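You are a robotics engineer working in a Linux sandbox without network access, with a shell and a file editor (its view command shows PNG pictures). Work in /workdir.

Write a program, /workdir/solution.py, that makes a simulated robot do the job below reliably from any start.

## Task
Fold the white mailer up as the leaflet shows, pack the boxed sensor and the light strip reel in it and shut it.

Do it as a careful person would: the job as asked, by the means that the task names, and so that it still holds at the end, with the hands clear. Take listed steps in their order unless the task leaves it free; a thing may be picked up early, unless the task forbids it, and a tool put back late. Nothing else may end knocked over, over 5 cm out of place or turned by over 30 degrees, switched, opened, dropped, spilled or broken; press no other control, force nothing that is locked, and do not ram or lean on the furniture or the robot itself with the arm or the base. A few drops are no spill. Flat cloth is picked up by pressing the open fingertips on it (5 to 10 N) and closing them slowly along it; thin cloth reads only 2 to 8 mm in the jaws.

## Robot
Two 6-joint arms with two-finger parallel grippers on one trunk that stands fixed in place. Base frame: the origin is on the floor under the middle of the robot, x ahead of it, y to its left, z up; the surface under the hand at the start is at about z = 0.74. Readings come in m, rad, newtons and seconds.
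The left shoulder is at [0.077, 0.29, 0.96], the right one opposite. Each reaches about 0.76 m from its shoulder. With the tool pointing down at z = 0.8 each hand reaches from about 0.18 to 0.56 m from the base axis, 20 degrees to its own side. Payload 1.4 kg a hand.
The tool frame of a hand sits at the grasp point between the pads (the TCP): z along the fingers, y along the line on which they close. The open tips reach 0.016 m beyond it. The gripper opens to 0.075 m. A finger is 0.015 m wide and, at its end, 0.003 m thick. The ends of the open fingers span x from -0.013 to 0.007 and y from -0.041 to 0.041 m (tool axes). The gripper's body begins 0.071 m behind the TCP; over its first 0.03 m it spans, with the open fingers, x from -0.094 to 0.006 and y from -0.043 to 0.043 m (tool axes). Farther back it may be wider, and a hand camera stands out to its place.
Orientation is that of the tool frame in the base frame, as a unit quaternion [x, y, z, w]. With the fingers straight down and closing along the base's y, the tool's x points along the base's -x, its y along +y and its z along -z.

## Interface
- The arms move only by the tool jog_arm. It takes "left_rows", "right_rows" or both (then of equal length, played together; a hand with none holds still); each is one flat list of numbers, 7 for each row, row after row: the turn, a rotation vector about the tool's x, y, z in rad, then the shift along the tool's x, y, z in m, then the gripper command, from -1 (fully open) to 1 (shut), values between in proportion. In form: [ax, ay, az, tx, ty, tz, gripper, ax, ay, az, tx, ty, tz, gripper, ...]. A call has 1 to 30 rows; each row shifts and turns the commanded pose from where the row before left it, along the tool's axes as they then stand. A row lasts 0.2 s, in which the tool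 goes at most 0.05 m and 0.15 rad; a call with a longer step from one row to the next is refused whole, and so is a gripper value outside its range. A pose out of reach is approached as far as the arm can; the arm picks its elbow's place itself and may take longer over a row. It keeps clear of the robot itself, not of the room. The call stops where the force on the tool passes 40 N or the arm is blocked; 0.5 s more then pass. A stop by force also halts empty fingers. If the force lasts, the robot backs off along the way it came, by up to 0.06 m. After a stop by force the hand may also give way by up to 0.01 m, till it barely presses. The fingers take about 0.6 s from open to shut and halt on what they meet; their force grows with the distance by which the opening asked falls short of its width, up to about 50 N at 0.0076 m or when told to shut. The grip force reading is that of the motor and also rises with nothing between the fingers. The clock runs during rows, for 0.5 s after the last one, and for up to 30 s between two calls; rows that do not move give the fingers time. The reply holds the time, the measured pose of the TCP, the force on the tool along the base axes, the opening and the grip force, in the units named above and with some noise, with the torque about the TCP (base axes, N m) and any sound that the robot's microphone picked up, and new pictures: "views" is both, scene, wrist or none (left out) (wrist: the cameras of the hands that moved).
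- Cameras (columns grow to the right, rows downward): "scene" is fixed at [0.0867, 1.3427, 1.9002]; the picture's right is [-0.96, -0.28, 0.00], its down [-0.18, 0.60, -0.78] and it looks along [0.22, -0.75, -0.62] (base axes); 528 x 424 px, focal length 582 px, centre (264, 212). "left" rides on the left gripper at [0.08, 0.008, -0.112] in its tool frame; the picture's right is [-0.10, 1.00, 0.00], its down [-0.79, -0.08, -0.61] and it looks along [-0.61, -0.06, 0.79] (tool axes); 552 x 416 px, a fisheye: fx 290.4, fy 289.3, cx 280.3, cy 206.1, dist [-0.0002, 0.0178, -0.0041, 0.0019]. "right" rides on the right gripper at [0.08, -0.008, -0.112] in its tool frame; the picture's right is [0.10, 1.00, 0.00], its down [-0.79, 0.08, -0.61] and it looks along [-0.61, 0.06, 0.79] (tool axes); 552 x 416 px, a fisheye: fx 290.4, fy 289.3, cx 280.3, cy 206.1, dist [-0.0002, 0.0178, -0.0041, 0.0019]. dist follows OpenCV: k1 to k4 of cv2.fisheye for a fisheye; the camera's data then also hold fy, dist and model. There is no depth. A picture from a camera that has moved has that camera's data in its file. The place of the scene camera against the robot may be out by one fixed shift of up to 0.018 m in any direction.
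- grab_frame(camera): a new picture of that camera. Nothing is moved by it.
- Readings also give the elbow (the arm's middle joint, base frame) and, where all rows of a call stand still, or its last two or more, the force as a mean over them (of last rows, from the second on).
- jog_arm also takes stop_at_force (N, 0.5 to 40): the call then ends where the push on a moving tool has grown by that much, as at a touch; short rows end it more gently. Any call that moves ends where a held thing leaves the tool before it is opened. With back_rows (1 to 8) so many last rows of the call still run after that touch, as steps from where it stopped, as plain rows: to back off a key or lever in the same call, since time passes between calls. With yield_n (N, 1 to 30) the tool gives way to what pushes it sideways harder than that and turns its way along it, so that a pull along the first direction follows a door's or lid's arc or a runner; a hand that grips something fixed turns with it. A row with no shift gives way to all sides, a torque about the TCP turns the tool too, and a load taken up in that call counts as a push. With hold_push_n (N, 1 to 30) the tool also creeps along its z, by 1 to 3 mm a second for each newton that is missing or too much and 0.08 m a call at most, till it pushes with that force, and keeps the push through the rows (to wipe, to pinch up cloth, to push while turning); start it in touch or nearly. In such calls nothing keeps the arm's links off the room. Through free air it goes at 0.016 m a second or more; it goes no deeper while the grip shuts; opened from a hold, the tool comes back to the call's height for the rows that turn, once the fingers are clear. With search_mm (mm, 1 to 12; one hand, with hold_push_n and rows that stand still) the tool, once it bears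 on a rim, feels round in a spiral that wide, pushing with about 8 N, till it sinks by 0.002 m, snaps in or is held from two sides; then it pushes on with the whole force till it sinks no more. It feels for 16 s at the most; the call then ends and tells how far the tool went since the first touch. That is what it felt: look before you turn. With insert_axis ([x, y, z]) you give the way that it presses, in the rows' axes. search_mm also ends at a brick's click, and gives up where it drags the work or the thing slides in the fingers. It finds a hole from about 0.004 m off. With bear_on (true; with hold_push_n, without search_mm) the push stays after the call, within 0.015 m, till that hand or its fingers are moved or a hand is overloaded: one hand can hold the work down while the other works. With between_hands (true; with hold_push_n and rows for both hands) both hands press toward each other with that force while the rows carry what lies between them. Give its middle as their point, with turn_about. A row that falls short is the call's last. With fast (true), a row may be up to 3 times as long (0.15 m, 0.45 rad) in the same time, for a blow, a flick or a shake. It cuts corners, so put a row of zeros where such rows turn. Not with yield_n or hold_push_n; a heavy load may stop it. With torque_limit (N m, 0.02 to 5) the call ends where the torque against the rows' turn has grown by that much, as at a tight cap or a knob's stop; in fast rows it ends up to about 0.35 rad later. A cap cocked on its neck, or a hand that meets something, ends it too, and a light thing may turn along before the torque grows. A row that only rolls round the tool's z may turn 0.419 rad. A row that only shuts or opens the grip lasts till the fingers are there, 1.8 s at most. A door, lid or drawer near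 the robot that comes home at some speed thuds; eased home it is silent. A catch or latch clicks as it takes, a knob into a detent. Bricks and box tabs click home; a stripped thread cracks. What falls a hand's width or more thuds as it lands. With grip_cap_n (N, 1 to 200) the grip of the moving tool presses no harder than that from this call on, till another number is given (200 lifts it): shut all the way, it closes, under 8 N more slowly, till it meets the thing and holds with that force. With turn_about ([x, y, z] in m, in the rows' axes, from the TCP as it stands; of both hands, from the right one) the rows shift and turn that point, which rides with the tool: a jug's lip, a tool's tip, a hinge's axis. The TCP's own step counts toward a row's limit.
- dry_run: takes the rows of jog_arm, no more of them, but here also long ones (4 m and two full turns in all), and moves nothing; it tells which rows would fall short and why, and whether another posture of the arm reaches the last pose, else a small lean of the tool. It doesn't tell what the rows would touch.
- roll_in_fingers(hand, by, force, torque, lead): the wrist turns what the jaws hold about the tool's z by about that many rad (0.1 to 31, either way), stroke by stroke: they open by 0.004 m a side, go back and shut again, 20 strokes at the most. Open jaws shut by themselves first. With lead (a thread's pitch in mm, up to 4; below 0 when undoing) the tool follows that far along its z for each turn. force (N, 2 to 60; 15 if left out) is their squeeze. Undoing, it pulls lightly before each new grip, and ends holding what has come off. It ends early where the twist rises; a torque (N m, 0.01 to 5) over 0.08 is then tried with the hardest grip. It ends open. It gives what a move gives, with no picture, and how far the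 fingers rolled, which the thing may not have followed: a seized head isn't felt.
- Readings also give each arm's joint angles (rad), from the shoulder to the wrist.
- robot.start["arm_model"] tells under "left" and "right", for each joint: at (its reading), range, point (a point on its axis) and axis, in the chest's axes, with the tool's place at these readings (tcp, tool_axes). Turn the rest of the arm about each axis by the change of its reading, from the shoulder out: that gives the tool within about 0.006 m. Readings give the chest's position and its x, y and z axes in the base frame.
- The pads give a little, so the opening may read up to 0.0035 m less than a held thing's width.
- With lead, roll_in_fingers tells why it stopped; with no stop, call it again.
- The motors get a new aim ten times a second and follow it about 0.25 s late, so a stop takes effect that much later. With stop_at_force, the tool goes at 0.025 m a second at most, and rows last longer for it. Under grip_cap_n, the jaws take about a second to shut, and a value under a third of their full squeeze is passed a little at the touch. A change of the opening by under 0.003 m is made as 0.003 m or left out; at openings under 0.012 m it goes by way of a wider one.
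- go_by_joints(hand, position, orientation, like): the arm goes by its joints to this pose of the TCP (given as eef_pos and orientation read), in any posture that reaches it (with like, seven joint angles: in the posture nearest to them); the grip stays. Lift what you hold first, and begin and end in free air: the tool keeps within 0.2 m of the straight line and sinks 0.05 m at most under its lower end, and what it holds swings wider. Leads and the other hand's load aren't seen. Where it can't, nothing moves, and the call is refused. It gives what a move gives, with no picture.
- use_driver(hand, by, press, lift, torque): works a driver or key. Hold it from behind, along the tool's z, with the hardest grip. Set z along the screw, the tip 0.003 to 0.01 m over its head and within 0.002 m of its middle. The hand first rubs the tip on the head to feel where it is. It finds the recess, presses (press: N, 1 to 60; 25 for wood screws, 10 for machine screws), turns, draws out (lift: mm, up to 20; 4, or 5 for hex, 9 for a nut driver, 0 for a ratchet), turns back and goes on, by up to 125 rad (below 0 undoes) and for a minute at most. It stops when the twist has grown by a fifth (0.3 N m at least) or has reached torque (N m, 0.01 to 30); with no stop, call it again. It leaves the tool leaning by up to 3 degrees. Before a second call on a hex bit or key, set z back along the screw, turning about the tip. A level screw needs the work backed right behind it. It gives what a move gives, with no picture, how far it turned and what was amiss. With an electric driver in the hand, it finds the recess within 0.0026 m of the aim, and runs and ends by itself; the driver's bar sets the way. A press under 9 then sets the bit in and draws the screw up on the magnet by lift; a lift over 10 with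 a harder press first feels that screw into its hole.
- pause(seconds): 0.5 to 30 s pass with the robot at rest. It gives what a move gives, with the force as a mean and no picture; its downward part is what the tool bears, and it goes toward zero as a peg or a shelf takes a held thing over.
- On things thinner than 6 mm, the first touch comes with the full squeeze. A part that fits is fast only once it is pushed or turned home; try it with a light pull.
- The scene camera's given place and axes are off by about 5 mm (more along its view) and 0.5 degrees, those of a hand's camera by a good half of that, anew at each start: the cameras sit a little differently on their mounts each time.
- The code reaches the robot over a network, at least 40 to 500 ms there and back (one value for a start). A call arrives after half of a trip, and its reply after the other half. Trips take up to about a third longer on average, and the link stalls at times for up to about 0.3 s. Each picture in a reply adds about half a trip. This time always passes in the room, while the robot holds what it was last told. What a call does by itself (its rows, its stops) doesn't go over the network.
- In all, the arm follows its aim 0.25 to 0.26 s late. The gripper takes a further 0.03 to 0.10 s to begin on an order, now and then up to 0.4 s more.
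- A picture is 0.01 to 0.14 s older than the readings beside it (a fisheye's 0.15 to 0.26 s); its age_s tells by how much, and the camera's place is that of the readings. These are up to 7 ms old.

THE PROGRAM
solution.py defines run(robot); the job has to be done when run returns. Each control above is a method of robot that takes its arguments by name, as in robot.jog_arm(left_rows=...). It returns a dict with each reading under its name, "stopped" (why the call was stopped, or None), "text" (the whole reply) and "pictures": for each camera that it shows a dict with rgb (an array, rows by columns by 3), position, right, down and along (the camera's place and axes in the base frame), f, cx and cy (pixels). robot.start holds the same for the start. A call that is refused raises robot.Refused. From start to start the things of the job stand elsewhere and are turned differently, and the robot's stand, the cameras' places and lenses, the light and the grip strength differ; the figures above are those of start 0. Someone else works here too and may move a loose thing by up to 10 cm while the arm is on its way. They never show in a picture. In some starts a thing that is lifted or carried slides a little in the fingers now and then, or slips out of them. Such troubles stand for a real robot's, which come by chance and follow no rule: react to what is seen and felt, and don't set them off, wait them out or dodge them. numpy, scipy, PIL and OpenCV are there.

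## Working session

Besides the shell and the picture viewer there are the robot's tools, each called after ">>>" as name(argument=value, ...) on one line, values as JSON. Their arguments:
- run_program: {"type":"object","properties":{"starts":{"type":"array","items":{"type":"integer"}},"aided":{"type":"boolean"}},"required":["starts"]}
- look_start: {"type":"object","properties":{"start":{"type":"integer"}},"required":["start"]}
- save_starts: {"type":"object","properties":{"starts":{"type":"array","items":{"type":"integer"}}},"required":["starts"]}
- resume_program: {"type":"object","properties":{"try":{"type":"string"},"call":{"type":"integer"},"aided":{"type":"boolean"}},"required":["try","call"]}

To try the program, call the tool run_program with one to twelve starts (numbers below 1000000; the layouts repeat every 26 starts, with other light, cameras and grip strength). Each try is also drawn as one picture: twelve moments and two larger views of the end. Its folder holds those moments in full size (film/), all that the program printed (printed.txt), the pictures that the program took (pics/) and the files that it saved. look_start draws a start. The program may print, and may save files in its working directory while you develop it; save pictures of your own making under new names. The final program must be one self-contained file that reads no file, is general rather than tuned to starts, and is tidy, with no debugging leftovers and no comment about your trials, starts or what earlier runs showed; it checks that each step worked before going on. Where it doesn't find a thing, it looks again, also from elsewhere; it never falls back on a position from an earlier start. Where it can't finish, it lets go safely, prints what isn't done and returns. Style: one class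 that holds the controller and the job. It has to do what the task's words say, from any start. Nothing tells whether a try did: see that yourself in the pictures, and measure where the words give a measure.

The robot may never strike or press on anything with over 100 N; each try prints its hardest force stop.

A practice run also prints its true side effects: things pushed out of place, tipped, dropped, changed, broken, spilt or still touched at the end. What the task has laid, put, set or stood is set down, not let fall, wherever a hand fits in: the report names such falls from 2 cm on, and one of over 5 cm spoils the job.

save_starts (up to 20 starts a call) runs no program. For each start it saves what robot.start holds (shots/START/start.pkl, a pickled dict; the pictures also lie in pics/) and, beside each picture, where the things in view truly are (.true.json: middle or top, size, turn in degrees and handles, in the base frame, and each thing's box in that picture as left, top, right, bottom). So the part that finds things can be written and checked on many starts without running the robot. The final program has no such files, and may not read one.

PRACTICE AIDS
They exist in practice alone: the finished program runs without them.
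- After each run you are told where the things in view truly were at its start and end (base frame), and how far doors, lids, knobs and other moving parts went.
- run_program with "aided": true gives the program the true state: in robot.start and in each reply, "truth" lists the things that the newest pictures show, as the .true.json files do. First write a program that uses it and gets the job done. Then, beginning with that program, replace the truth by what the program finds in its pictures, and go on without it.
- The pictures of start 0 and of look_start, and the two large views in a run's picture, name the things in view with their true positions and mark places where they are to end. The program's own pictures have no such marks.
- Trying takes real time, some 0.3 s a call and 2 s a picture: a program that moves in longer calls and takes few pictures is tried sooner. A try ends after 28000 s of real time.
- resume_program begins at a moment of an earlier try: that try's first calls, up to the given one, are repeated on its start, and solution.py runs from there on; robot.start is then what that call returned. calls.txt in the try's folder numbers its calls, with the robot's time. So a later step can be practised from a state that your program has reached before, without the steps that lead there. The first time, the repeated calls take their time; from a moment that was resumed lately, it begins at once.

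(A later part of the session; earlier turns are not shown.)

>>> run_program(starts=[27,34,41,48,36,33,38,45], aided=true)

```text
start 27: the program ran to its end; ended at 1158 s after 741 calls; force stops 0; side effects: none; picture: runs/106_start27/film.png
truly, at the start (base frame, m): white mailer middle [0.456, 0.085, 0.741], turned -97.0 degrees; boxed sensor middle [0.395, 0.417, 0.749], turned -142.0 degrees; white mailer inside top [0.46, 0.084, 0.743], turned -97.0 degrees; light strip reel middle [0.539, -0.174, 0.748], turned -31.0 degrees; white mailer left front ear middle [0.383, 0.209, 0.741], turned to -0.0 degrees (shut 90.0, open 0.0); white mailer front wall middle [0.369, 0.095, 0.741], turned to 0.0 degrees (shut 90.0, open 0.0); white mailer left outer wall middle [0.47, 0.209, 0.741], turned to -0.0 degrees (shut 90.0, open 0.0); white mailer left wall top middle [0.474, 0.244, 0.741], turned to 0.0 degrees (shut 90.0, open 0.0); white mailer right front ear middle [0.356, -0.019, 0.741], turned to -0.0 degrees (shut 90.0, open 0.0); white mailer left inner wall middle [0.478, 0.278, 0.741], turned to 0.0 degrees (shut 90.0, open 0.0); white mailer right outer wall middle [0.441, -0.039, 0.741], turned to -0.0 degrees (shut 90.0, open 0.0); white mailer left back ear middle [0.555, 0.189, 0.741], turned to 0.0 degrees (shut 90.0, open 0.0); white mailer back wall middle [0.543, 0.075, 0.741], turned to -0.0 degrees (shut 90.0, open 0.0); white mailer right wall top middle [0.437, -0.074, 0.741], turned to 0.0 degrees (shut 90.0, open 0.0); white mailer right inner wall middle [0.433, -0.108, 0.741], turned to 0.0 degrees (shut 90.0, open 0.0); white mailer right back ear middle [0.528, -0.039, 0.741], turned to 0.0 degrees (shut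 90.0, open 0.0)
truly, at the end (base frame, m): white mailer left wall top middle [0.395, 0.109, 0.805], turned to 80.2 degrees (shut 90.0, open 0.0); white mailer left outer wall middle [0.395, 0.112, 0.773], turned to 89.6 degrees (shut 90.0, open 0.0); white mailer left inner wall middle [0.396, 0.105, 0.775], turned to 99.1 degrees (shut 90.0, open 0.0); white mailer right wall top middle [0.424, -0.069, 0.805], turned to 80.5 degrees (shut 90.0, open 0.0); white mailer right outer wall middle [0.424, -0.073, 0.773], turned to 89.6 degrees (shut 90.0, open 0.0); white mailer right inner wall middle [0.423, -0.066, 0.775], turned to 98.7 degrees (shut 90.0, open 0.0); white mailer right lid wing middle [0.423, -0.058, 0.779], turned to 96.9 degrees (shut 90.0, open 0.0); white mailer lid middle [0.41, 0.02, 0.802], turned to 91.5 degrees (shut 90.0, open 0.0); white mailer front wall middle [0.353, 0.011, 0.773], turned to 89.3 degrees (shut 90.0, open 0.0); white mailer tuck flap middle [0.356, 0.011, 0.772], turned to 88.1 degrees (shut 90.0, open 0.0)
truly, parts that move: white mailer left front ear turns from 90 (shut) to 0 (open) degrees: -0 at the start, -78.6 to 157.4 on the way, 89.5 at the end; white mailer front wall turns from 90 (shut) to 0 (open) degrees: 0 at the start, 0 to 161.3 on the way, 89.3 at the end; white mailer left outer wall turns from 90 (shut) to 0 (open) degrees: -0 at the start, -1.1 to 90.4 on the way, 89.6 at the end; white mailer left wall top turns from 90 (shut) to 0 (open) degrees: 0 at the start, -0.7 to 98 on the way, 80.2 at the end; white mailer right front ear turns from 90 (shut) to 0 (open) degrees: -0 at the start, -78.6 to 156.3 on the way, 89.5 at the end; white mailer left inner wall turns from 90 (shut) to 0 (open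) degrees: 0 at the start, 0 to 109.7 on the way, 99.1 at the end; white mailer right outer wall turns from 90 (shut) to 0 (open) degrees: -0 at the start, -6.3 to 90.4 on the way, 89.6 at the end; white mailer left back ear turns from 90 (shut) to 0 (open) degrees: 0 at the start, -5.9 to 143.6 on the way, 89.5 at the end
DONE | looks failed 2

start 34: the program ran to its end; ended at 1173 s after 718 calls; force stops 0; side effects: none; picture: runs/106_start34/film.png
truly, at the start (base frame, m): white mailer middle [0.467, 0.102, 0.741], turned -159.0 degrees; boxed sensor middle [0.415, 0.385, 0.749], turned 99.0 degrees; white mailer inside top [0.468, 0.099, 0.743], turned -159.0 degrees; light strip reel middle [0.306, -0.226, 0.748], turned -51.0 degrees; white mailer right inner wall middle [0.286, 0.032, 0.741], turned to 0.0 degrees (shut 90.0, open 0.0); white mailer right wall top middle [0.318, 0.045, 0.741], turned to 0.0 degrees (shut 90.0, open 0.0); white mailer right outer wall middle [0.35, 0.057, 0.741], turned to -0.0 degrees (shut 90.0, open 0.0); white mailer right back ear middle [0.391, -0.02, 0.741], turned to 0.0 degrees (shut 90.0, open 0.0); white mailer right lid wing middle [0.432, -0.099, 0.741], turned to 0.0 degrees (shut 90.0, open 0.0); white mailer right front ear middle [0.329, 0.142, 0.741], turned to -0.0 degrees (shut 90.0, open 0.0); white mailer front wall middle [0.435, 0.184, 0.741], turned to 0.0 degrees (shut 90.0, open 0.0); white mailer back wall middle [0.499, 0.02, 0.741], turned to -0.0 degrees (shut 90.0, open 0.0); white mailer lid middle [0.53, -0.06, 0.741], turned to -0.0 degrees (shut 90.0, open 0.0); white mailer left front ear middle [0.543, 0.225, 0.741], turned to -0.0 degrees (shut 90.0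, open 0.0); white mailer tuck flap middle [0.56, -0.137, 0.741], turned to -0.0 degrees (shut 90.0, open 0.0); white mailer left outer wall middle [0.584, 0.147, 0.741], turned to -0.0 degrees (shut 90.0, open 0.0)
truly, at the end (base frame, m): white mailer left wall top middle [0.394, 0.108, 0.805], turned to 79.5 degrees (shut 90.0, open 0.0); white mailer left outer wall middle [0.394, 0.111, 0.773], turned to 89.7 degrees (shut 90.0, open 0.0); white mailer left inner wall middle [0.394, 0.104, 0.775], turned to 99.7 degrees (shut 90.0, open 0.0); white mailer right wall top middle [0.415, -0.072, 0.805], turned to 80.4 degrees (shut 90.0, open 0.0); white mailer right outer wall middle [0.415, -0.075, 0.773], turned to 89.6 degrees (shut 90.0, open 0.0); white mailer right inner wall middle [0.415, -0.068, 0.775], turned to 98.9 degrees (shut 90.0, open 0.0); white mailer lid middle [0.405, 0.018, 0.802], turned to 91.5 degrees (shut 90.0, open 0.0); white mailer front wall middle [0.348, 0.011, 0.773], turned to 89.3 degrees (shut 90.0, open 0.0); white mailer tuck flap middle [0.351, 0.012, 0.772], turned to 88.1 degrees (shut 90.0, open 0.0)
truly, parts that move: white mailer right inner wall turns from 90 (shut) to 0 (open) degrees: 0 at the start, 0 to 107.8 on the way, 98.9 at the end; white mailer right wall top turns from 90 (shut) to 0 (open) degrees: 0 at the start, -2.5 to 98 on the way, 80.4 at the end; white mailer right outer wall turns from 90 (shut) to 0 (open) degrees: -0 at the start, -6.1 to 90.4 on the way, 89.6 at the end; white mailer right back ear turns from 90 (shut) to 0 (open) degrees: 0 at the start, -7.1 to 143 on the way, 89.5 at the end; white mailer right lid wing turns from 90 (shut) to 0 (open) degrees: 0 at the start, 0 to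 172 on the way, 97.2 at the end; white mailer right front ear turns from 90 (shut) to 0 (open) degrees: -0 at the start, -77 to 156.3 on the way, 89.5 at the end; white mailer front wall turns from 90 (shut) to 0 (open) degrees: 0 at the start, 0 to 160.8 on the way, 89.3 at the end; white mailer back wall turns from 90 (shut) to 0 (open) degrees: -0 at the start, -0 to 91.2 on the way, 90.9 at the end
DONE | looks failed 2

start 41: the program ran to its end; ended at 1155 s after 801 calls; force stops 0; side effects: none; picture: runs/106_start41/film.png
truly, at the start (base frame, m): white mailer middle [0.47, 0.102, 0.741], turned -71.0 degrees; boxed sensor middle [0.68, 0.415, 0.749], turned 106.0 degrees; white mailer inside top [0.474, 0.104, 0.743], turned -71.0 degrees; light strip reel middle [0.435, -0.23, 0.748], turned -29.0 degrees; white mailer left inner wall middle [0.408, 0.286, 0.741], turned to 0.0 degrees (shut 90.0, open 0.0); white mailer left wall top middle [0.419, 0.254, 0.741], turned to 0.0 degrees (shut 90.0, open 0.0); white mailer left outer wall middle [0.43, 0.221, 0.741], turned to -0.0 degrees (shut 90.0, open 0.0); white mailer left front ear middle [0.351, 0.184, 0.741], turned to -0.0 degrees (shut 90.0, open 0.0); white mailer left back ear middle [0.515, 0.239, 0.741], turned to 0.0 degrees (shut 90.0, open 0.0)
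truly, at the end (base frame, m): white mailer left wall top middle [0.398, 0.091, 0.805], turned to 79.9 degrees (shut 90.0, open 0.0); white mailer right wall top middle [0.408, -0.089, 0.805], turned to 79.7 degrees (shut 90.0, open 0.0); white mailer left outer wall middle [0.398, 0.095, 0.773], turned to 89.6 degrees (shut 90.0, open 0.0); white mailer left inner wall middle [0.399, 0.088, 0.775], turned to 99.3 degrees (shut 90.0, open 0.0); white mailer right outer wall middle [0.408, -0.092, 0.773], turned to 89.6 degrees (shut 90.0, open 0.0); white mailer right inner wall middle [0.408, -0.085, 0.775], turned to 99.6 degrees (shut 90.0, open 0.0); white mailer lid middle [0.404, 0.001, 0.802], turned to 91.3 degrees (shut 90.0, open 0.0); white mailer front wall middle [0.346, -0.002, 0.773], turned to 89.3 degrees (shut 90.0, open 0.0); white mailer tuck flap middle [0.349, -0.002, 0.772], turned to 88.3 degrees (shut 90.0, open 0.0); white mailer back wall middle [0.459, 0.004, 0.773], turned to 91.1 degrees (shut 90.0, open 0.0)
truly, parts that move: white mailer left inner wall turns from 90 (shut) to 0 (open) degrees: 0 at the start, 0 to 109.6 on the way, 99.3 at the end; white mailer left wall top turns from 90 (shut) to 0 (open) degrees: 0 at the start, -0.1 to 98.2 on the way, 79.9 at the end; white mailer left outer wall turns from 90 (shut) to 0 (open) degrees: -0 at the start, -0.4 to 90.4 on the way, 89.6 at the end; white mailer left front ear turns from 90 (shut) to 0 (open) degrees: -0 at the start, -77.7 to 157.2 on the way, 89.5 at the end; white mailer left back ear turns from 90 (shut) to 0 (open) degrees: 0 at the start, -5.7 to 141.7 on the way, 89.5 at the end; white mailer front wall turns from 90 (shut) to 0 (open) degrees: 0 at the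 start, 0 to 161 on the way, 89.3 at the end; white mailer right front ear turns from 90 (shut) to 0 (open) degrees: -0 at the start, -77.7 to 157.1 on the way, 89.5 at the end; white mailer right inner wall turns from 90 (shut) to 0 (open) degrees: 0 at the start, 0 to 110.7 on the way, 99.6 at the end
DONE | looks failed 3

start 48: the program ran to its end; ended at 951 s after 709 calls; force stops 0; side effects: none; picture: runs/106_start48/film.png
truly, at the start (base frame, m): white mailer middle [0.475, 0.057, 0.741], turned -142.0 degrees; boxed sensor middle [0.542, 0.495, 0.749], turned 132.0 degrees; white mailer inside top [0.477, 0.054, 0.743], turned -142.0 degrees; light strip reel middle [0.433, -0.324, 0.748], turned -136.0 degrees; white mailer right lid wing middle [0.5, -0.145, 0.741], turned to 0.0 degrees (shut 90.0, open 0.0)
truly, at the end (base frame, m): white mailer middle [0.419, 0.01, 0.741], turned -85.0 degrees; white mailer left wall top middle [0.411, 0.1, 0.805], turned to 79.7 degrees (shut 90.0, open 0.0); white mailer right wall top middle [0.427, -0.08, 0.805], turned to 82.4 degrees (shut 90.0, open 0.0); white mailer left outer wall middle [0.41, 0.103, 0.773], turned to 89.6 degrees (shut 90.0, open 0.0); white mailer left inner wall middle [0.411, 0.096, 0.775], turned to 99.6 degrees (shut 90.0, open 0.0); white mailer right outer wall middle [0.427, -0.083, 0.773], turned to 89.6 degrees (shut 90.0, open 0.0); white mailer right inner wall middle [0.426, -0.076, 0.774], turned to 96.9 degrees (shut 90.0, open 0.0); white mailer lid middle [0.419, 0.01, 0.802], turned to 91.5 degrees (shut 90.0, open 0.0); white mailer front wall middle [0.362, 0.005, 0.773], turned to 89.3 degrees (shut 90.0, open 0.0)
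truly, parts that move: white mailer right lid wing turns from 90 (shut) to 0 (open) degrees: 0 at the start, 0 to 172 on the way, 95.5 at the end; white mailer right inner wall turns from 90 (shut) to 0 (open) degrees: -0 at the start, -0 to 109.5 on the way, 96.9 at the end; white mailer front wall turns from 90 (shut) to 0 (open) degrees: 0 at the start, 0 to 160.4 on the way, 89.3 at the end; white mailer right front ear turns from 90 (shut) to 0 (open) degrees: -0 at the start, -75.4 to 156.7 on the way, 89.5 at the end; white mailer right wall top turns from 90 (shut) to 0 (open) degrees: -0 at the start, -2.5 to 98 on the way, 82.4 at the end; white mailer right back ear turns from 90 (shut) to 0 (open) degrees: 0 at the start, -8.4 to 141.5 on the way, 89.5 at the end; white mailer right outer wall turns from 90 (shut) to 0 (open) degrees: -0 at the start, -7 to 90.4 on the way, 89.6 at the end; white mailer left front ear turns from 90 (shut) to 0 (open) degrees: -0 at the start, -75.4 to 156.4 on the way, 89.5 at the end
DONE | looks failed 1

start 36: the program ran to its end; ended at 1108 s after 810 calls; force stops 1, the hardest at 40 N; side effects: none; picture: runs/106_start36/film.png
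truly, at the start (base frame, m): white mailer middle [0.336, -0.157, 0.741], turned -66.0 degrees; boxed sensor middle [0.484, 0.18, 0.749], turned 110.0 degrees; white mailer inside top [0.339, -0.156, 0.743], turned -66.0 degrees; light strip reel middle [0.245, -0.411, 0.748], turned -173.0 degrees; white mailer right front ear middle [0.303, -0.297, 0.741], turned to -0.0 degrees (shut 90.0, open 0.0); white mailer right wall top middle [0.4, -0.303, 0.741], turned to 0.0 degrees (shut 90.0, open 0.0); white mailer right inner wall middle [0.414, -0.335, 0.741], turned to 0.0 degrees (shut 90.0, open 0.0); white mailer right outer wall middle [0.386, -0.271, 0.741], turned to -0.0 degrees (shut 90.0, open 0.0); white mailer front wall middle [0.255, -0.193, 0.741], turned to 0.0 degrees (shut 90.0, open 0.0); white mailer right back ear middle [0.461, -0.227, 0.741], turned to 0.0 degrees (shut 90.0, open 0.0); white mailer back wall middle [0.416, -0.122, 0.741], turned to -0.0 degrees (shut 90.0, open 0.0); white mailer left front ear middle [0.21, -0.087, 0.741], turned to -0.0 degrees (shut 90.0, open 0.0); white mailer right lid wing middle [0.538, -0.183, 0.741], turned to 0.0 degrees (shut 90.0, open 0.0); white mailer left outer wall middle [0.285, -0.043, 0.741], turned to -0.0 degrees (shut 90.0, open 0.0); white mailer lid middle [0.495, -0.087, 0.741], turned to -0.0 degrees (shut 90.0, open 0.0); white mailer left back ear middle [0.368, -0.017, 0.741], turned to 0.0 degrees (shut 90.0, open 0.0)
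truly, at the end (base frame, m): white mailer middle [0.406, -0.003, 0.741], turned -87.0 degrees; white mailer left wall top middle [0.402, 0.087, 0.805], turned to 80.2 degrees (shut 90.0, open 0.0); white mailer right wall top middle [0.411, -0.093, 0.805], turned to 82.8 degrees (shut 90.0, open 0.0); white mailer left outer wall middle [0.402, 0.09, 0.773], turned to 89.6 degrees (shut 90.0, open 0.0); white mailer left inner wall middle [0.402, 0.083, 0.775], turned to 99.1 degrees (shut 90.0, open 0.0); white mailer right outer wall middle [0.411, -0.097, 0.773], turned to 89.6 degrees (shut 90.0, open 0.0); white mailer right inner wall middle [0.41, -0.089, 0.774], turned to 96.5 degrees (shut 90.0, open 0.0); white mailer lid middle [0.407, -0.003, 0.802], turned to 91.3 degrees (shut 90.0, open 0.0); white mailer front wall middle [0.349, -0.006, 0.773], turned to 89.3 degrees (shut 90.0, open 0.0); white mailer tuck flap middle [0.353, -0.006, 0.772], turned to 88.2 degrees (shut 90.0, open 0.0)
truly, parts that move: white mailer right front ear turns from 90 (shut) to 0 (open) degrees: -0 at the start, -78.6 to 156.1 on the way, 89.5 at the end; white mailer right wall top turns from 90 (shut) to 0 (open) degrees: 0 at the start, -0.8 to 98.9 on the way, 82.8 at the end; white mailer right inner wall turns from 90 (shut) to 0 (open) degrees: 0 at the start, 0 to 110.1 on the way, 96.5 at the end; white mailer right outer wall turns from 90 (shut) to 0 (open) degrees: -0 at the start, -6.4 to 90.5 on the way, 89.6 at the end; white mailer front wall turns from 90 (shut) to 0 (open) degrees: 0 at the start, 0 to 161.3 on the way, 89.3 at the end; white mailer right back ear turns from 90 (shut) to 0 (open) degrees: 0 at the start, -6.7 to 142.4 on the way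, 89.5 at the end; white mailer back wall turns from 90 (shut) to 0 (open) degrees: -0 at the start, -0 to 91.2 on the way, 91.1 at the end; white mailer left front ear turns from 90 (shut) to 0 (open) degrees: -0 at the start, -78.6 to 157.5 on the way, 89.5 at the end
DONE | looks failed 1

start 33: the program ran to its end; ended at 1002 s after 714 calls; force stops 2, the hardest at 40 N; side effects: none; picture: runs/106_start33/film.png
truly, at the start (base frame, m): white mailer middle [0.469, 0.042, 0.741], turned -61.0 degrees; boxed sensor middle [0.465, 0.333, 0.749], turned -42.0 degrees; white mailer inside top [0.473, 0.044, 0.743], turned -61.0 degrees; light strip reel middle [0.523, -0.264, 0.748], turned -90.0 degrees; white mailer left inner wall middle [0.375, 0.212, 0.741], turned to 0.0 degrees (shut 90.0, open 0.0); white mailer left wall top middle [0.392, 0.182, 0.741], turned to 0.0 degrees (shut 90.0, open 0.0); white mailer left outer wall middle [0.409, 0.151, 0.741], turned to -0.0 degrees (shut 90.0, open 0.0)
truly, at the end (base frame, m): white mailer middle [0.29, -0.014, 0.796], turned -61.0 degrees; boxed sensor middle [0.451, 0.383, 0.749], turned 5.0 degrees; white mailer inside top [0.292, -0.013, 0.793], turned -61.0 degrees; light strip reel middle [0.366, -0.404, 0.748], turned -64.0 degrees; white mailer right front ear middle [0.356, -0.082, 0.842], turned to 85.8 degrees (shut 90.0, open 0.0); white mailer left front ear middle [0.267, 0.078, 0.842], turned to 85.1 degrees (shut 90.0, open 0.0); white mailer front wall middle [0.303, -0.007, 0.865], turned to 77.2 degrees (shut 90.0, open 0.0); white mailer right outer wall middle [0.366, -0.101, 0.802], turned to 51.1 degrees (shut 90.0, open 0.0); white mailer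 right wall top middle [0.4, -0.105, 0.809], turned to 34.3 degrees (shut 90.0, open 0.0); white mailer right inner wall middle [0.399, -0.073, 0.813], turned to 71.3 degrees (shut 90.0, open 0.0); white mailer left inner wall middle [0.206, 0.159, 0.799], turned to 18.3 degrees (shut 90.0, open 0.0); white mailer left wall top middle [0.213, 0.126, 0.796], turned to 0.6 degrees (shut 90.0, open 0.0); white mailer left outer wall middle [0.23, 0.095, 0.796], turned to 0.4 degrees (shut 90.0, open 0.0); white mailer left back ear middle [0.282, 0.092, 0.766], turned to 74.9 degrees (shut 90.0, open 0.0); white mailer left lid wing middle [0.354, 0.142, 0.743], turned to 4.6 degrees (shut 90.0, open 0.0); white mailer right back ear middle [0.375, -0.076, 0.766], turned to 75.8 degrees (shut 90.0, open 0.0)
truly, parts that move: white mailer left inner wall turns from 90 (shut) to 0 (open) degrees: 0 at the start, 0 to 44.9 on the way, 18.3 at the end; white mailer left wall top turns from 90 (shut) to 0 (open) degrees: 0 at the start, -0.1 to 8.4 on the way, 0.6 at the end; white mailer left outer wall turns from 90 (shut) to 0 (open) degrees: -0 at the start, -0.9 to 1.9 on the way, 0.4 at the end; white mailer left front ear turns from 90 (shut) to 0 (open) degrees: -0 at the start, -10.9 to 156.4 on the way, 85.1 at the end; white mailer right front ear turns from 90 (shut) to 0 (open) degrees: -0 at the start, -13.1 to 157 on the way, 85.8 at the end; white mailer left back ear turns from 90 (shut) to 0 (open) degrees: 0 at the start, -6.3 to 147.9 on the way, 74.9 at the end; white mailer front wall turns from 90 (shut) to 0 (open) degrees: 0 at the start, 0 to 138.8 on the way, 77.2 at the end; white mailer right outer wall turns from 90 (shut) to 0 (open) degrees: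 -0 at the start, -6.8 to 90.5 on the way, 51.1 at the end
UNFINISHED the mailer is not to be seen as it should be | looks failed 37

start 38: the program ran to its end; ended at 484 s after 317 calls; force stops 0; side effects: none; picture: runs/106_start38/film.png
truly, at the start (base frame, m): white mailer middle [0.428, -0.003, 0.741], turned -127.0 degrees; boxed sensor middle [0.432, 0.296, 0.749], turned -180.0 degrees; white mailer inside top [0.432, -0.006, 0.743], turned -127.0 degrees; light strip reel middle [0.419, -0.33, 0.748], turned -84.0 degrees; white mailer right inner wall middle [0.312, -0.159, 0.741], turned to 0.0 degrees (shut 90.0, open 0.0); white mailer right wall top middle [0.333, -0.131, 0.741], turned to 0.0 degrees (shut 90.0, open 0.0); white mailer right outer wall middle [0.353, -0.103, 0.741], turned to -0.0 degrees (shut 90.0, open 0.0); white mailer right back ear middle [0.429, -0.147, 0.741], turned to 0.0 degrees (shut 90.0, open 0.0); white mailer front wall middle [0.358, 0.049, 0.741], turned to 0.0 degrees (shut 90.0, open 0.0); white mailer left front ear middle [0.428, 0.141, 0.741], turned to -0.0 degrees (shut 90.0, open 0.0); white mailer right front ear middle [0.29, -0.044, 0.741], turned to -0.0 degrees (shut 90.0, open 0.0); white mailer right lid wing middle [0.505, -0.192, 0.741], turned to 0.0 degrees (shut 90.0, open 0.0); white mailer left outer wall middle [0.503, 0.097, 0.741], turned to -0.0 degrees (shut 90.0, open 0.0); white mailer back wall middle [0.499, -0.056, 0.741], turned to -0.0 degrees (shut 90.0, open 0.0); white mailer left wall top middle [0.524, 0.125, 0.741], turned to 0.0 degrees (shut 90.0, open 0.0); white mailer lid middle [0.568, -0.108, 0.741], turned to -0.0 degrees (shut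 90.0, open 0.0)
truly, at the end (base frame, m): white mailer middle [0.459, -0.2, 0.75], turned -140.0 degrees; boxed sensor middle [0.429, 0.379, 0.749], turned -180.0 degrees; white mailer inside top [0.461, -0.203, 0.751], turned -140.0 degrees; light strip reel middle [0.414, -0.453, 0.748], turned -135.0 degrees; white mailer left front ear middle [0.51, -0.082, 0.788], turned to 0.9 degrees (shut 90.0, open 0.0); white mailer front wall middle [0.422, -0.155, 0.789], turned to 77.1 degrees (shut 90.0, open 0.0); white mailer right front ear middle [0.336, -0.231, 0.789], turned to 7.9 degrees (shut 90.0, open 0.0); white mailer left outer wall middle [0.555, -0.12, 0.75], turned to 0.0 degrees (shut 90.0, open 0.0); white mailer left wall top middle [0.582, -0.098, 0.75], turned to 0.7 degrees (shut 90.0, open 0.0); white mailer left inner wall middle [0.608, -0.076, 0.751], turned to 0.7 degrees (shut 90.0, open 0.0)
truly, parts that move: white mailer right inner wall turns from 90 (shut) to 0 (open) degrees: 0 at the start, -0.1 to 0.1 on the way, -0.1 at the end; white mailer right wall top turns from 90 (shut) to 0 (open) degrees: 0 at the start, -0.1 to 4.5 on the way, 0.5 at the end; white mailer right outer wall turns from 90 (shut) to 0 (open) degrees: -0 at the start, -5.7 to 2.8 on the way, 0 at the end; white mailer right back ear turns from 90 (shut) to 0 (open) degrees: 0 at the start, -0.1 to 9.3 on the way, -0.1 at the end; white mailer front wall turns from 90 (shut) to 0 (open) degrees: 0 at the start, 0 to 135.8 on the way, 77.1 at the end; white mailer left front ear turns from 90 (shut) to 0 (open) degrees: -0 at the start, -2.5 to 1.3 on the way, 0.9 at the end; white mailer right front ear turns from 90 (shut) to 0 (open) degrees: -0 at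 the start, -1.9 to 50.6 on the way, 7.9 at the end; white mailer right lid wing turns from 90 (shut) to 0 (open) degrees: 0 at the start, 0 to 0 on the way, -0 at the end
~~~~~~~~~~~~~~~~~~~^^^^^^^^^^^^^^^^^^^^^^^^^^^^^^^^^^^^^^^^^^^^^^
                                           orientation=Rotation.from_matrix(axes).as_quat().tolist())
                                           ^^^^^^^^^^^^^^^^^^^^^^^^^^^^^^^^^^^^^^^^^^^^^^^^^^^^^^^^^^
  File "solution.py", line 1885, in f
    o=getattr(s.r,n)(**k); s.j.calls+=1; s.j.soak(o)
    return self._answer()
           ~~~~~~~~~~~~^^
Refused: it found no way there; nothing moved
 | looks failed 10

start 45: the program ran to its end; ended at 1064 s after 701 calls; force stops 0; side effects: none; picture: runs/106_start45/film.png
truly, at the start (base frame, m): white mailer middle [0.441, -0.13, 0.741], turned -79.0 degrees; boxed sensor middle [0.486, 0.329, 0.749], turned -126.0 degrees; white mailer inside top [0.445, -0.129, 0.743], turned -79.0 degrees; light strip reel middle [0.357, -0.43, 0.748], turned 13.0 degrees; white mailer right front ear middle [0.378, -0.26, 0.741], turned to -0.0 degrees (shut 90.0, open 0.0); white mailer front wall middle [0.355, -0.147, 0.741], turned to 0.0 degrees (shut 90.0, open 0.0); white mailer right outer wall middle [0.465, -0.253, 0.741], turned to -0.0 degrees (shut 90.0, open 0.0); white mailer right wall top middle [0.471, -0.287, 0.741], turned to 0.0 degrees (shut 90.0, open 0.0); white mailer right inner wall middle [0.478, -0.321, 0.741], turned to 0.0 degrees (shut 90.0, open 0.0); white mailer left front ear middle [0.334, -0.034, 0.741], turned to -0.0 degrees (shut 90.0, open 0.0); white mailer right back ear middle [0.548, -0.226, 0.741], turned to 0.0 degrees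 (shut 90.0, open 0.0); white mailer back wall middle [0.527, -0.113, 0.741], turned to -0.0 degrees (shut 90.0, open 0.0); white mailer left outer wall middle [0.417, -0.008, 0.741], turned to -0.0 degrees (shut 90.0, open 0.0); white mailer left wall top middle [0.41, 0.027, 0.741], turned to 0.0 degrees (shut 90.0, open 0.0); white mailer left back ear middle [0.504, -0.001, 0.741], turned to 0.0 degrees (shut 90.0, open 0.0); white mailer left inner wall middle [0.404, 0.06, 0.741], turned to 0.0 degrees (shut 90.0, open 0.0)
truly, at the end (base frame, m): white mailer middle [0.423, 0.008, 0.741], turned -86.0 degrees; white mailer left wall top middle [0.417, 0.098, 0.805], turned to 79.8 degrees (shut 90.0, open 0.0); white mailer right wall top middle [0.429, -0.082, 0.805], turned to 79.1 degrees (shut 90.0, open 0.0); white mailer left outer wall middle [0.417, 0.101, 0.773], turned to 89.6 degrees (shut 90.0, open 0.0); white mailer left inner wall middle [0.417, 0.094, 0.775], turned to 99.4 degrees (shut 90.0, open 0.0); white mailer right outer wall middle [0.429, -0.086, 0.773], turned to 89.7 degrees (shut 90.0, open 0.0); white mailer right inner wall middle [0.429, -0.078, 0.775], turned to 100.1 degrees (shut 90.0, open 0.0); white mailer lid middle [0.424, 0.008, 0.802], turned to 91.5 degrees (shut 90.0, open 0.0); white mailer front wall middle [0.366, 0.004, 0.773], turned to 89.3 degrees (shut 90.0, open 0.0); white mailer tuck flap middle [0.369, 0.004, 0.772], turned to 88.1 degrees (shut 90.0, open 0.0); white mailer back wall middle [0.479, 0.012, 0.773], turned to 90.9 degrees (shut 90.0, open 0.0)
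truly, parts that move: white mailer right front ear turns from 90 (shut) to 0 (open) degrees: -0 at the start, -29.5 to 156 on the way, 89.5 at the end; white mailer front wall turns from 90 (shut) to 0 (open) degrees: 0 at the start, 0 to 147.4 on the way, 89.3 at the end; white mailer right outer wall turns from 90 (shut) to 0 (open) degrees: -0 at the start, -5.4 to 90.4 on the way, 89.7 at the end; white mailer right wall top turns from 90 (shut) to 0 (open) degrees: 0 at the start, -1.7 to 92.9 on the way, 79.1 at the end; white mailer right inner wall turns from 90 (shut) to 0 (open) degrees: 0 at the start, 0 to 111.8 on the way, 100.1 at the end; white mailer left front ear turns from 90 (shut) to 0 (open) degrees: -0 at the start, -28.7 to 156 on the way, 89.5 at the end; white mailer right back ear turns from 90 (shut) to 0 (open) degrees: 0 at the start, -5.7 to 144.1 on the way, 89.5 at the end; white mailer back wall turns from 90 (shut) to 0 (open) degrees: -0 at the start, -0 to 91.2 on the way, 90.9 at the end
DONE | looks failed 1
```

```bash
cd /workdir; cp -r src old/src_106; wc -l src/*; cat dev/sum.sh; dev/sum.sh 106_start33 fold_front | head -80
```

```text
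   237 src/a_head.py
   477 src/b_core.py
   339 src/c_job.py
   426 src/d_fold.py
   125 src/e_lid.py
   201 src/f_pack.py
    68 src/g_run.py
   104 src/z_dev.py
  1977 total
#!/bin/bash
# condensed log: sum.sh RUN [from] [to]
awk "/${2:-.}/,/${3:-^NEVER}/" /workdir/runs/$1*/log.txt | sed 's/ [LR][ti]=[0-9]*([0-9]*)!//g; s/stopped in row [0-9]* //; s/(the readings.*//; s/; the commanded pose.*//' | grep -v "^   gap \|rocked\|hover\|land\|^   open\|expected\|^   peak$" | cut -c1-${W:-130}
== CK fold_front 54 81.5
   drag 1.04 1.0 [  0 190   0] [ -88 -110    0]
  #16 Llook  | 448 3 4.2 d [4 6] 0.8
  #17 Rlook  | 449 4 4.4 d [3 5] 0.6
   drag 1.36 1.0 [  0 190   0] [   0 -190    0]
  #18 Llook  | 447 -0 -0.5 d [2 6] 0.5
  #19 Rlook  | 446 0 -0.5 d [2 6] 0.5
  #20 Rlook  | 446 0 -0.6 d [3 6] 0.6
  #21 peek Rfe=52 | 446 0 -0.6 d [3 5] 0.6
  #22 Rlook Rfe=23(16)! | 445 1 -0.7 d [4 4] 0.7
  #23 Llook  | 446 -1 -0.9 d [3 6] 0.9
   peak [ -69.6 -106.6   33.9]
  #24 peek F=60 Rfe=4 | 446 -1 -0.9 d [2 7] -0.1 tilt 2
  #25 Rlook F=28 Rfe=21 | 446 -2 -0.7 d [3 7] 0.7
  #26 Llook  | 447 -3 -0.8 d [2 8] 0.8
   !! 148 ['(left hand): the force on the tool passed its limit at 40 N 
Looking again because a hand was stopped on its way.
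  #27 LLOOKFAIL F=96(28)! B=3 Rfe=-3(21)! | 447 -3 -0.8 d [ -85 -218] -85.2 tilt 42
  #28 RLOOKFAIL F=96(28)! Rfe=-3(21)! | 447 -3 -0.8 d [ -84 -218] -85.2 tilt 42
  #29 LLOOKFAIL F=96(28)! Rfe=-3(21)! | 447 -3 -0.8 d [ -84 -218] -85.2 tilt 42
  #30 LLOOKFAIL Rfe=-3(20)! | 840 121 -7.6 d [-431 -401] -78.4 tilt 42
  #31 LLOOKFAIL LID=3 Rfe=-3(20)! | 840 121 -7.6 d [-430 -401] -78.4 tilt 42
  #32 LLOOKFAIL F=96(102)! Rfe=-3(20)! | 838 107 -8.6 d [-422 -395] -78.4 tilt 42
  #33 Llook F=96(102)! Rfe=-3(20)! | 856 87 -8.6 d [-442 -376] -78.4 tilt 42
  #34 RLOOKFAIL F=96(102)! Rfe=-3(20)! | 856 87 -8.6 d [-442 -376] -78.4 tilt 42
== CK fold_front 172 250.9
== start_sides
   drag -3.28 1.0 [ 0 45  0] [   0 -190    0]
   !! 192 ["left hand out of reach, approached as far as the arm can: row 2 (row 2: the arm would meet the robot's body; short by 
   !! 193 ["left hand out of reach, approached as far as the arm can: row 1 (row 1: the arm would meet the robot's body; short by 
   !! 194 ["left hand out of reach, approached as far as the arm can: row 1 (row 1: the arm would meet the robot's body; short by 
   !! 195 ["left hand out of reach, approached as far as the arm can: row 1 (row 1: the arm would meet the robot's body; short by 
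   !! 196 ["left hand out of reach, approached as far as the arm can: row 1 (row 1: the arm would meet the robot's body; short by 
   !! 197 ["left hand out of reach, approached as far as the arm can: row 1 (row 1: the arm would meet the robot's body; short by 
   !! 198 ["left hand out of reach, approached as far as the arm can: row 1 (row 1: the arm would meet the robot's body; short by 
   !! 199 ["left hand out of reach, approached as far as the arm can: row 1 (row 1: the arm would meet the robot's body; short by 
   !! 200 ["left hand out of reach, approached as far as the arm can: row 1 (row 1: the arm would meet the robot's body; short by 
   !! 201 ["left hand out of reach, approached as far as the arm can: row 1 (row 1: the arm would meet the robot's body; short by 
   !! 202 ["left hand out of reach, approached as far as the arm can: row 1 (row 1: the arm would meet the robot's body; short by 
   !! 203 ["left hand out of reach, approached as far as the arm can: row 1 (row 1: the arm would meet the robot's body; short by 
   !! 204 ["left hand out of reach, approached as far as the arm can: row 1 (row 1: the arm would meet the robot's body; short by 
  #35 LLOOKFAIL F=75(102)! Rfe=-3(20)! | 603 50 -6.2 d [-206 -284] -40.8 tilt 3
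  #36 RLOOKFAIL F=75(102)! Rfe=-3(20)! | 603 50 -6.2 d [-206 -284] -40.8 tilt 3
  #37 LLOOKFAIL F=75(102)! Rfe=-3(20)! | 603 50 -6.2 d [-206 -284] -40.8 tilt 3
  #38 Llook F=75(102)! Rfe=-3(20)! | 359 -204 -47.0 d [12  3] 0.0 tilt 3
  #39 Rlook F=75(99)! Rfe=-3(20)! | 343 -215 -46.2 d [16 22] -0.8 tilt 3
   drag -0.58 1.0 [  0 130   0] [  0 130   0]
   !! 221 ['left hand out of reach, approached as far as the arm can: row 9 (row 9: the arm would meet the other arm; short by 0.0
   !! 222 ['left hand out of reach, approached as far as the arm can: row 1 (row 1: the arm would meet the other arm; short by 0.0
   !! 223 ['left hand out of reach, approached as far as the arm can: row 5 (row 5: the arm would meet the other arm; short by 0.0
   !! 224 ['left hand out of reach, approached as far as the arm can: row 1 (row 1: the arm would meet the other arm; short by 0.0
   !! 225 ['right hand out of reach, approached as far as the arm can: row 1 (row 1: the arm would meet the other arm; short by 0.
   !! 241 ['right hand out of reach, approached as far as the arm can: row 1 (row 1: the arm would meet the other arm; short by 0.
   !! 250 ['left hand out of reach, approached as far as the arm can: row 1 (row 1: the arm would meet the other arm; short by 0.0
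  #40 LLOOKFAIL F=66(99)! B=0 LID=0 Rfe=-3(20)! | 289 11 -65.1 d [180 -11] 24.1
  #41 RLOOKFAIL F=66(99)! Rfe=-3(20)! | 289 11 -65.1 d [180 -11] 24.1
  #42 LLOOKFAIL F=66(99)! Rfe=-3(20)! | 289 11 -65.1 d [180 -11] 24.1
  #43 Llook F=66(97)! Rfe=-3(20)! | 349 -159 -42.1 d [2 6] 1.1
  #44 Rlook F=66(93)! Rfe=-3(20)! | 348 -159 -42.3 d [3 6] 1.3
   drag 1.02 1.0 [  0 130   0] [ 88 -45   0]
  #45 Llook F=66(92)! Rfe=-3(20)! | 402 -11 -6.7 d [4 7] 1.7
  #46 Rlook F=66(93)! Rfe=-3(20)! | 398 -12 -7.0 d [7 8] 2.0
   drag 1.23 1.0 [  0 190   0] [  88 -110    0]
  #47 Llook F=66(93)! Rfe=-3(19)! | 398 -0 -0.1 d [11  7] 1.1
  #48 Rlook F=66(91)! Rfe=-3(19)! | 402 1 0.4 d [7 6] 0.6
  #49 Rlook F=66(91)! Rfe=-3(19)! | 403 1 0.8 d [6 6] 0.2
  #50 peek Ri=50 | 403 1 0.8 d [7 9] 0.2
  #51 Rlook F=66(91)! Rfe=-3(19)! Ri=22 | 405 4 0.6 d [5 6] 0.4
  #52 Llook F=66(91)! Rfe=-3(19)! | 405 4 0.6 d [5 6] 0.4
  #53 peek Lt=8 Li=45 | 405 4 0.6 d [5 8] 0.4
  #54 Llook F=66(91)! Lt=1 Li=18 Rfe=-3(19)! | 404 5 0.5 d [6 6] 0.5
== CK fold_back 329 457.5
  #55 Llook F=66(91)! | 405 4 0.5 d [5 7] 0.5
  #56 peek Lw=46 | 405 4 0.5 d [5 7] 0.5
  #57 Llook F=66(91)! Lw=18 | 400 -2 0.8 d [1 7] 0.2
  #58 Rlook F=66(89)! Rfe=-3(18)! | 394 -4 0.3 d [7 9] 0.7
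  #59 RLOOKFAIL F=65(89)! B=44 Rfe=-3(18)! | 394 -4 0.3 d [3 6] 0.7 tilt 1
  #60 peek B=139 LID=12 Lbe=-5 Lw=-6 Rbe=-5 | 394 -4 0.3 d [1 6] 1.7
  #61 Llook F=66(85)! B=78 Lbe=-1 Lw=4 Rfe=-3(16)! Rbe=-1 | 390 -6 1.6 d [5 8] 0.4
== CK fold_ears(-1) 406 565.8
```

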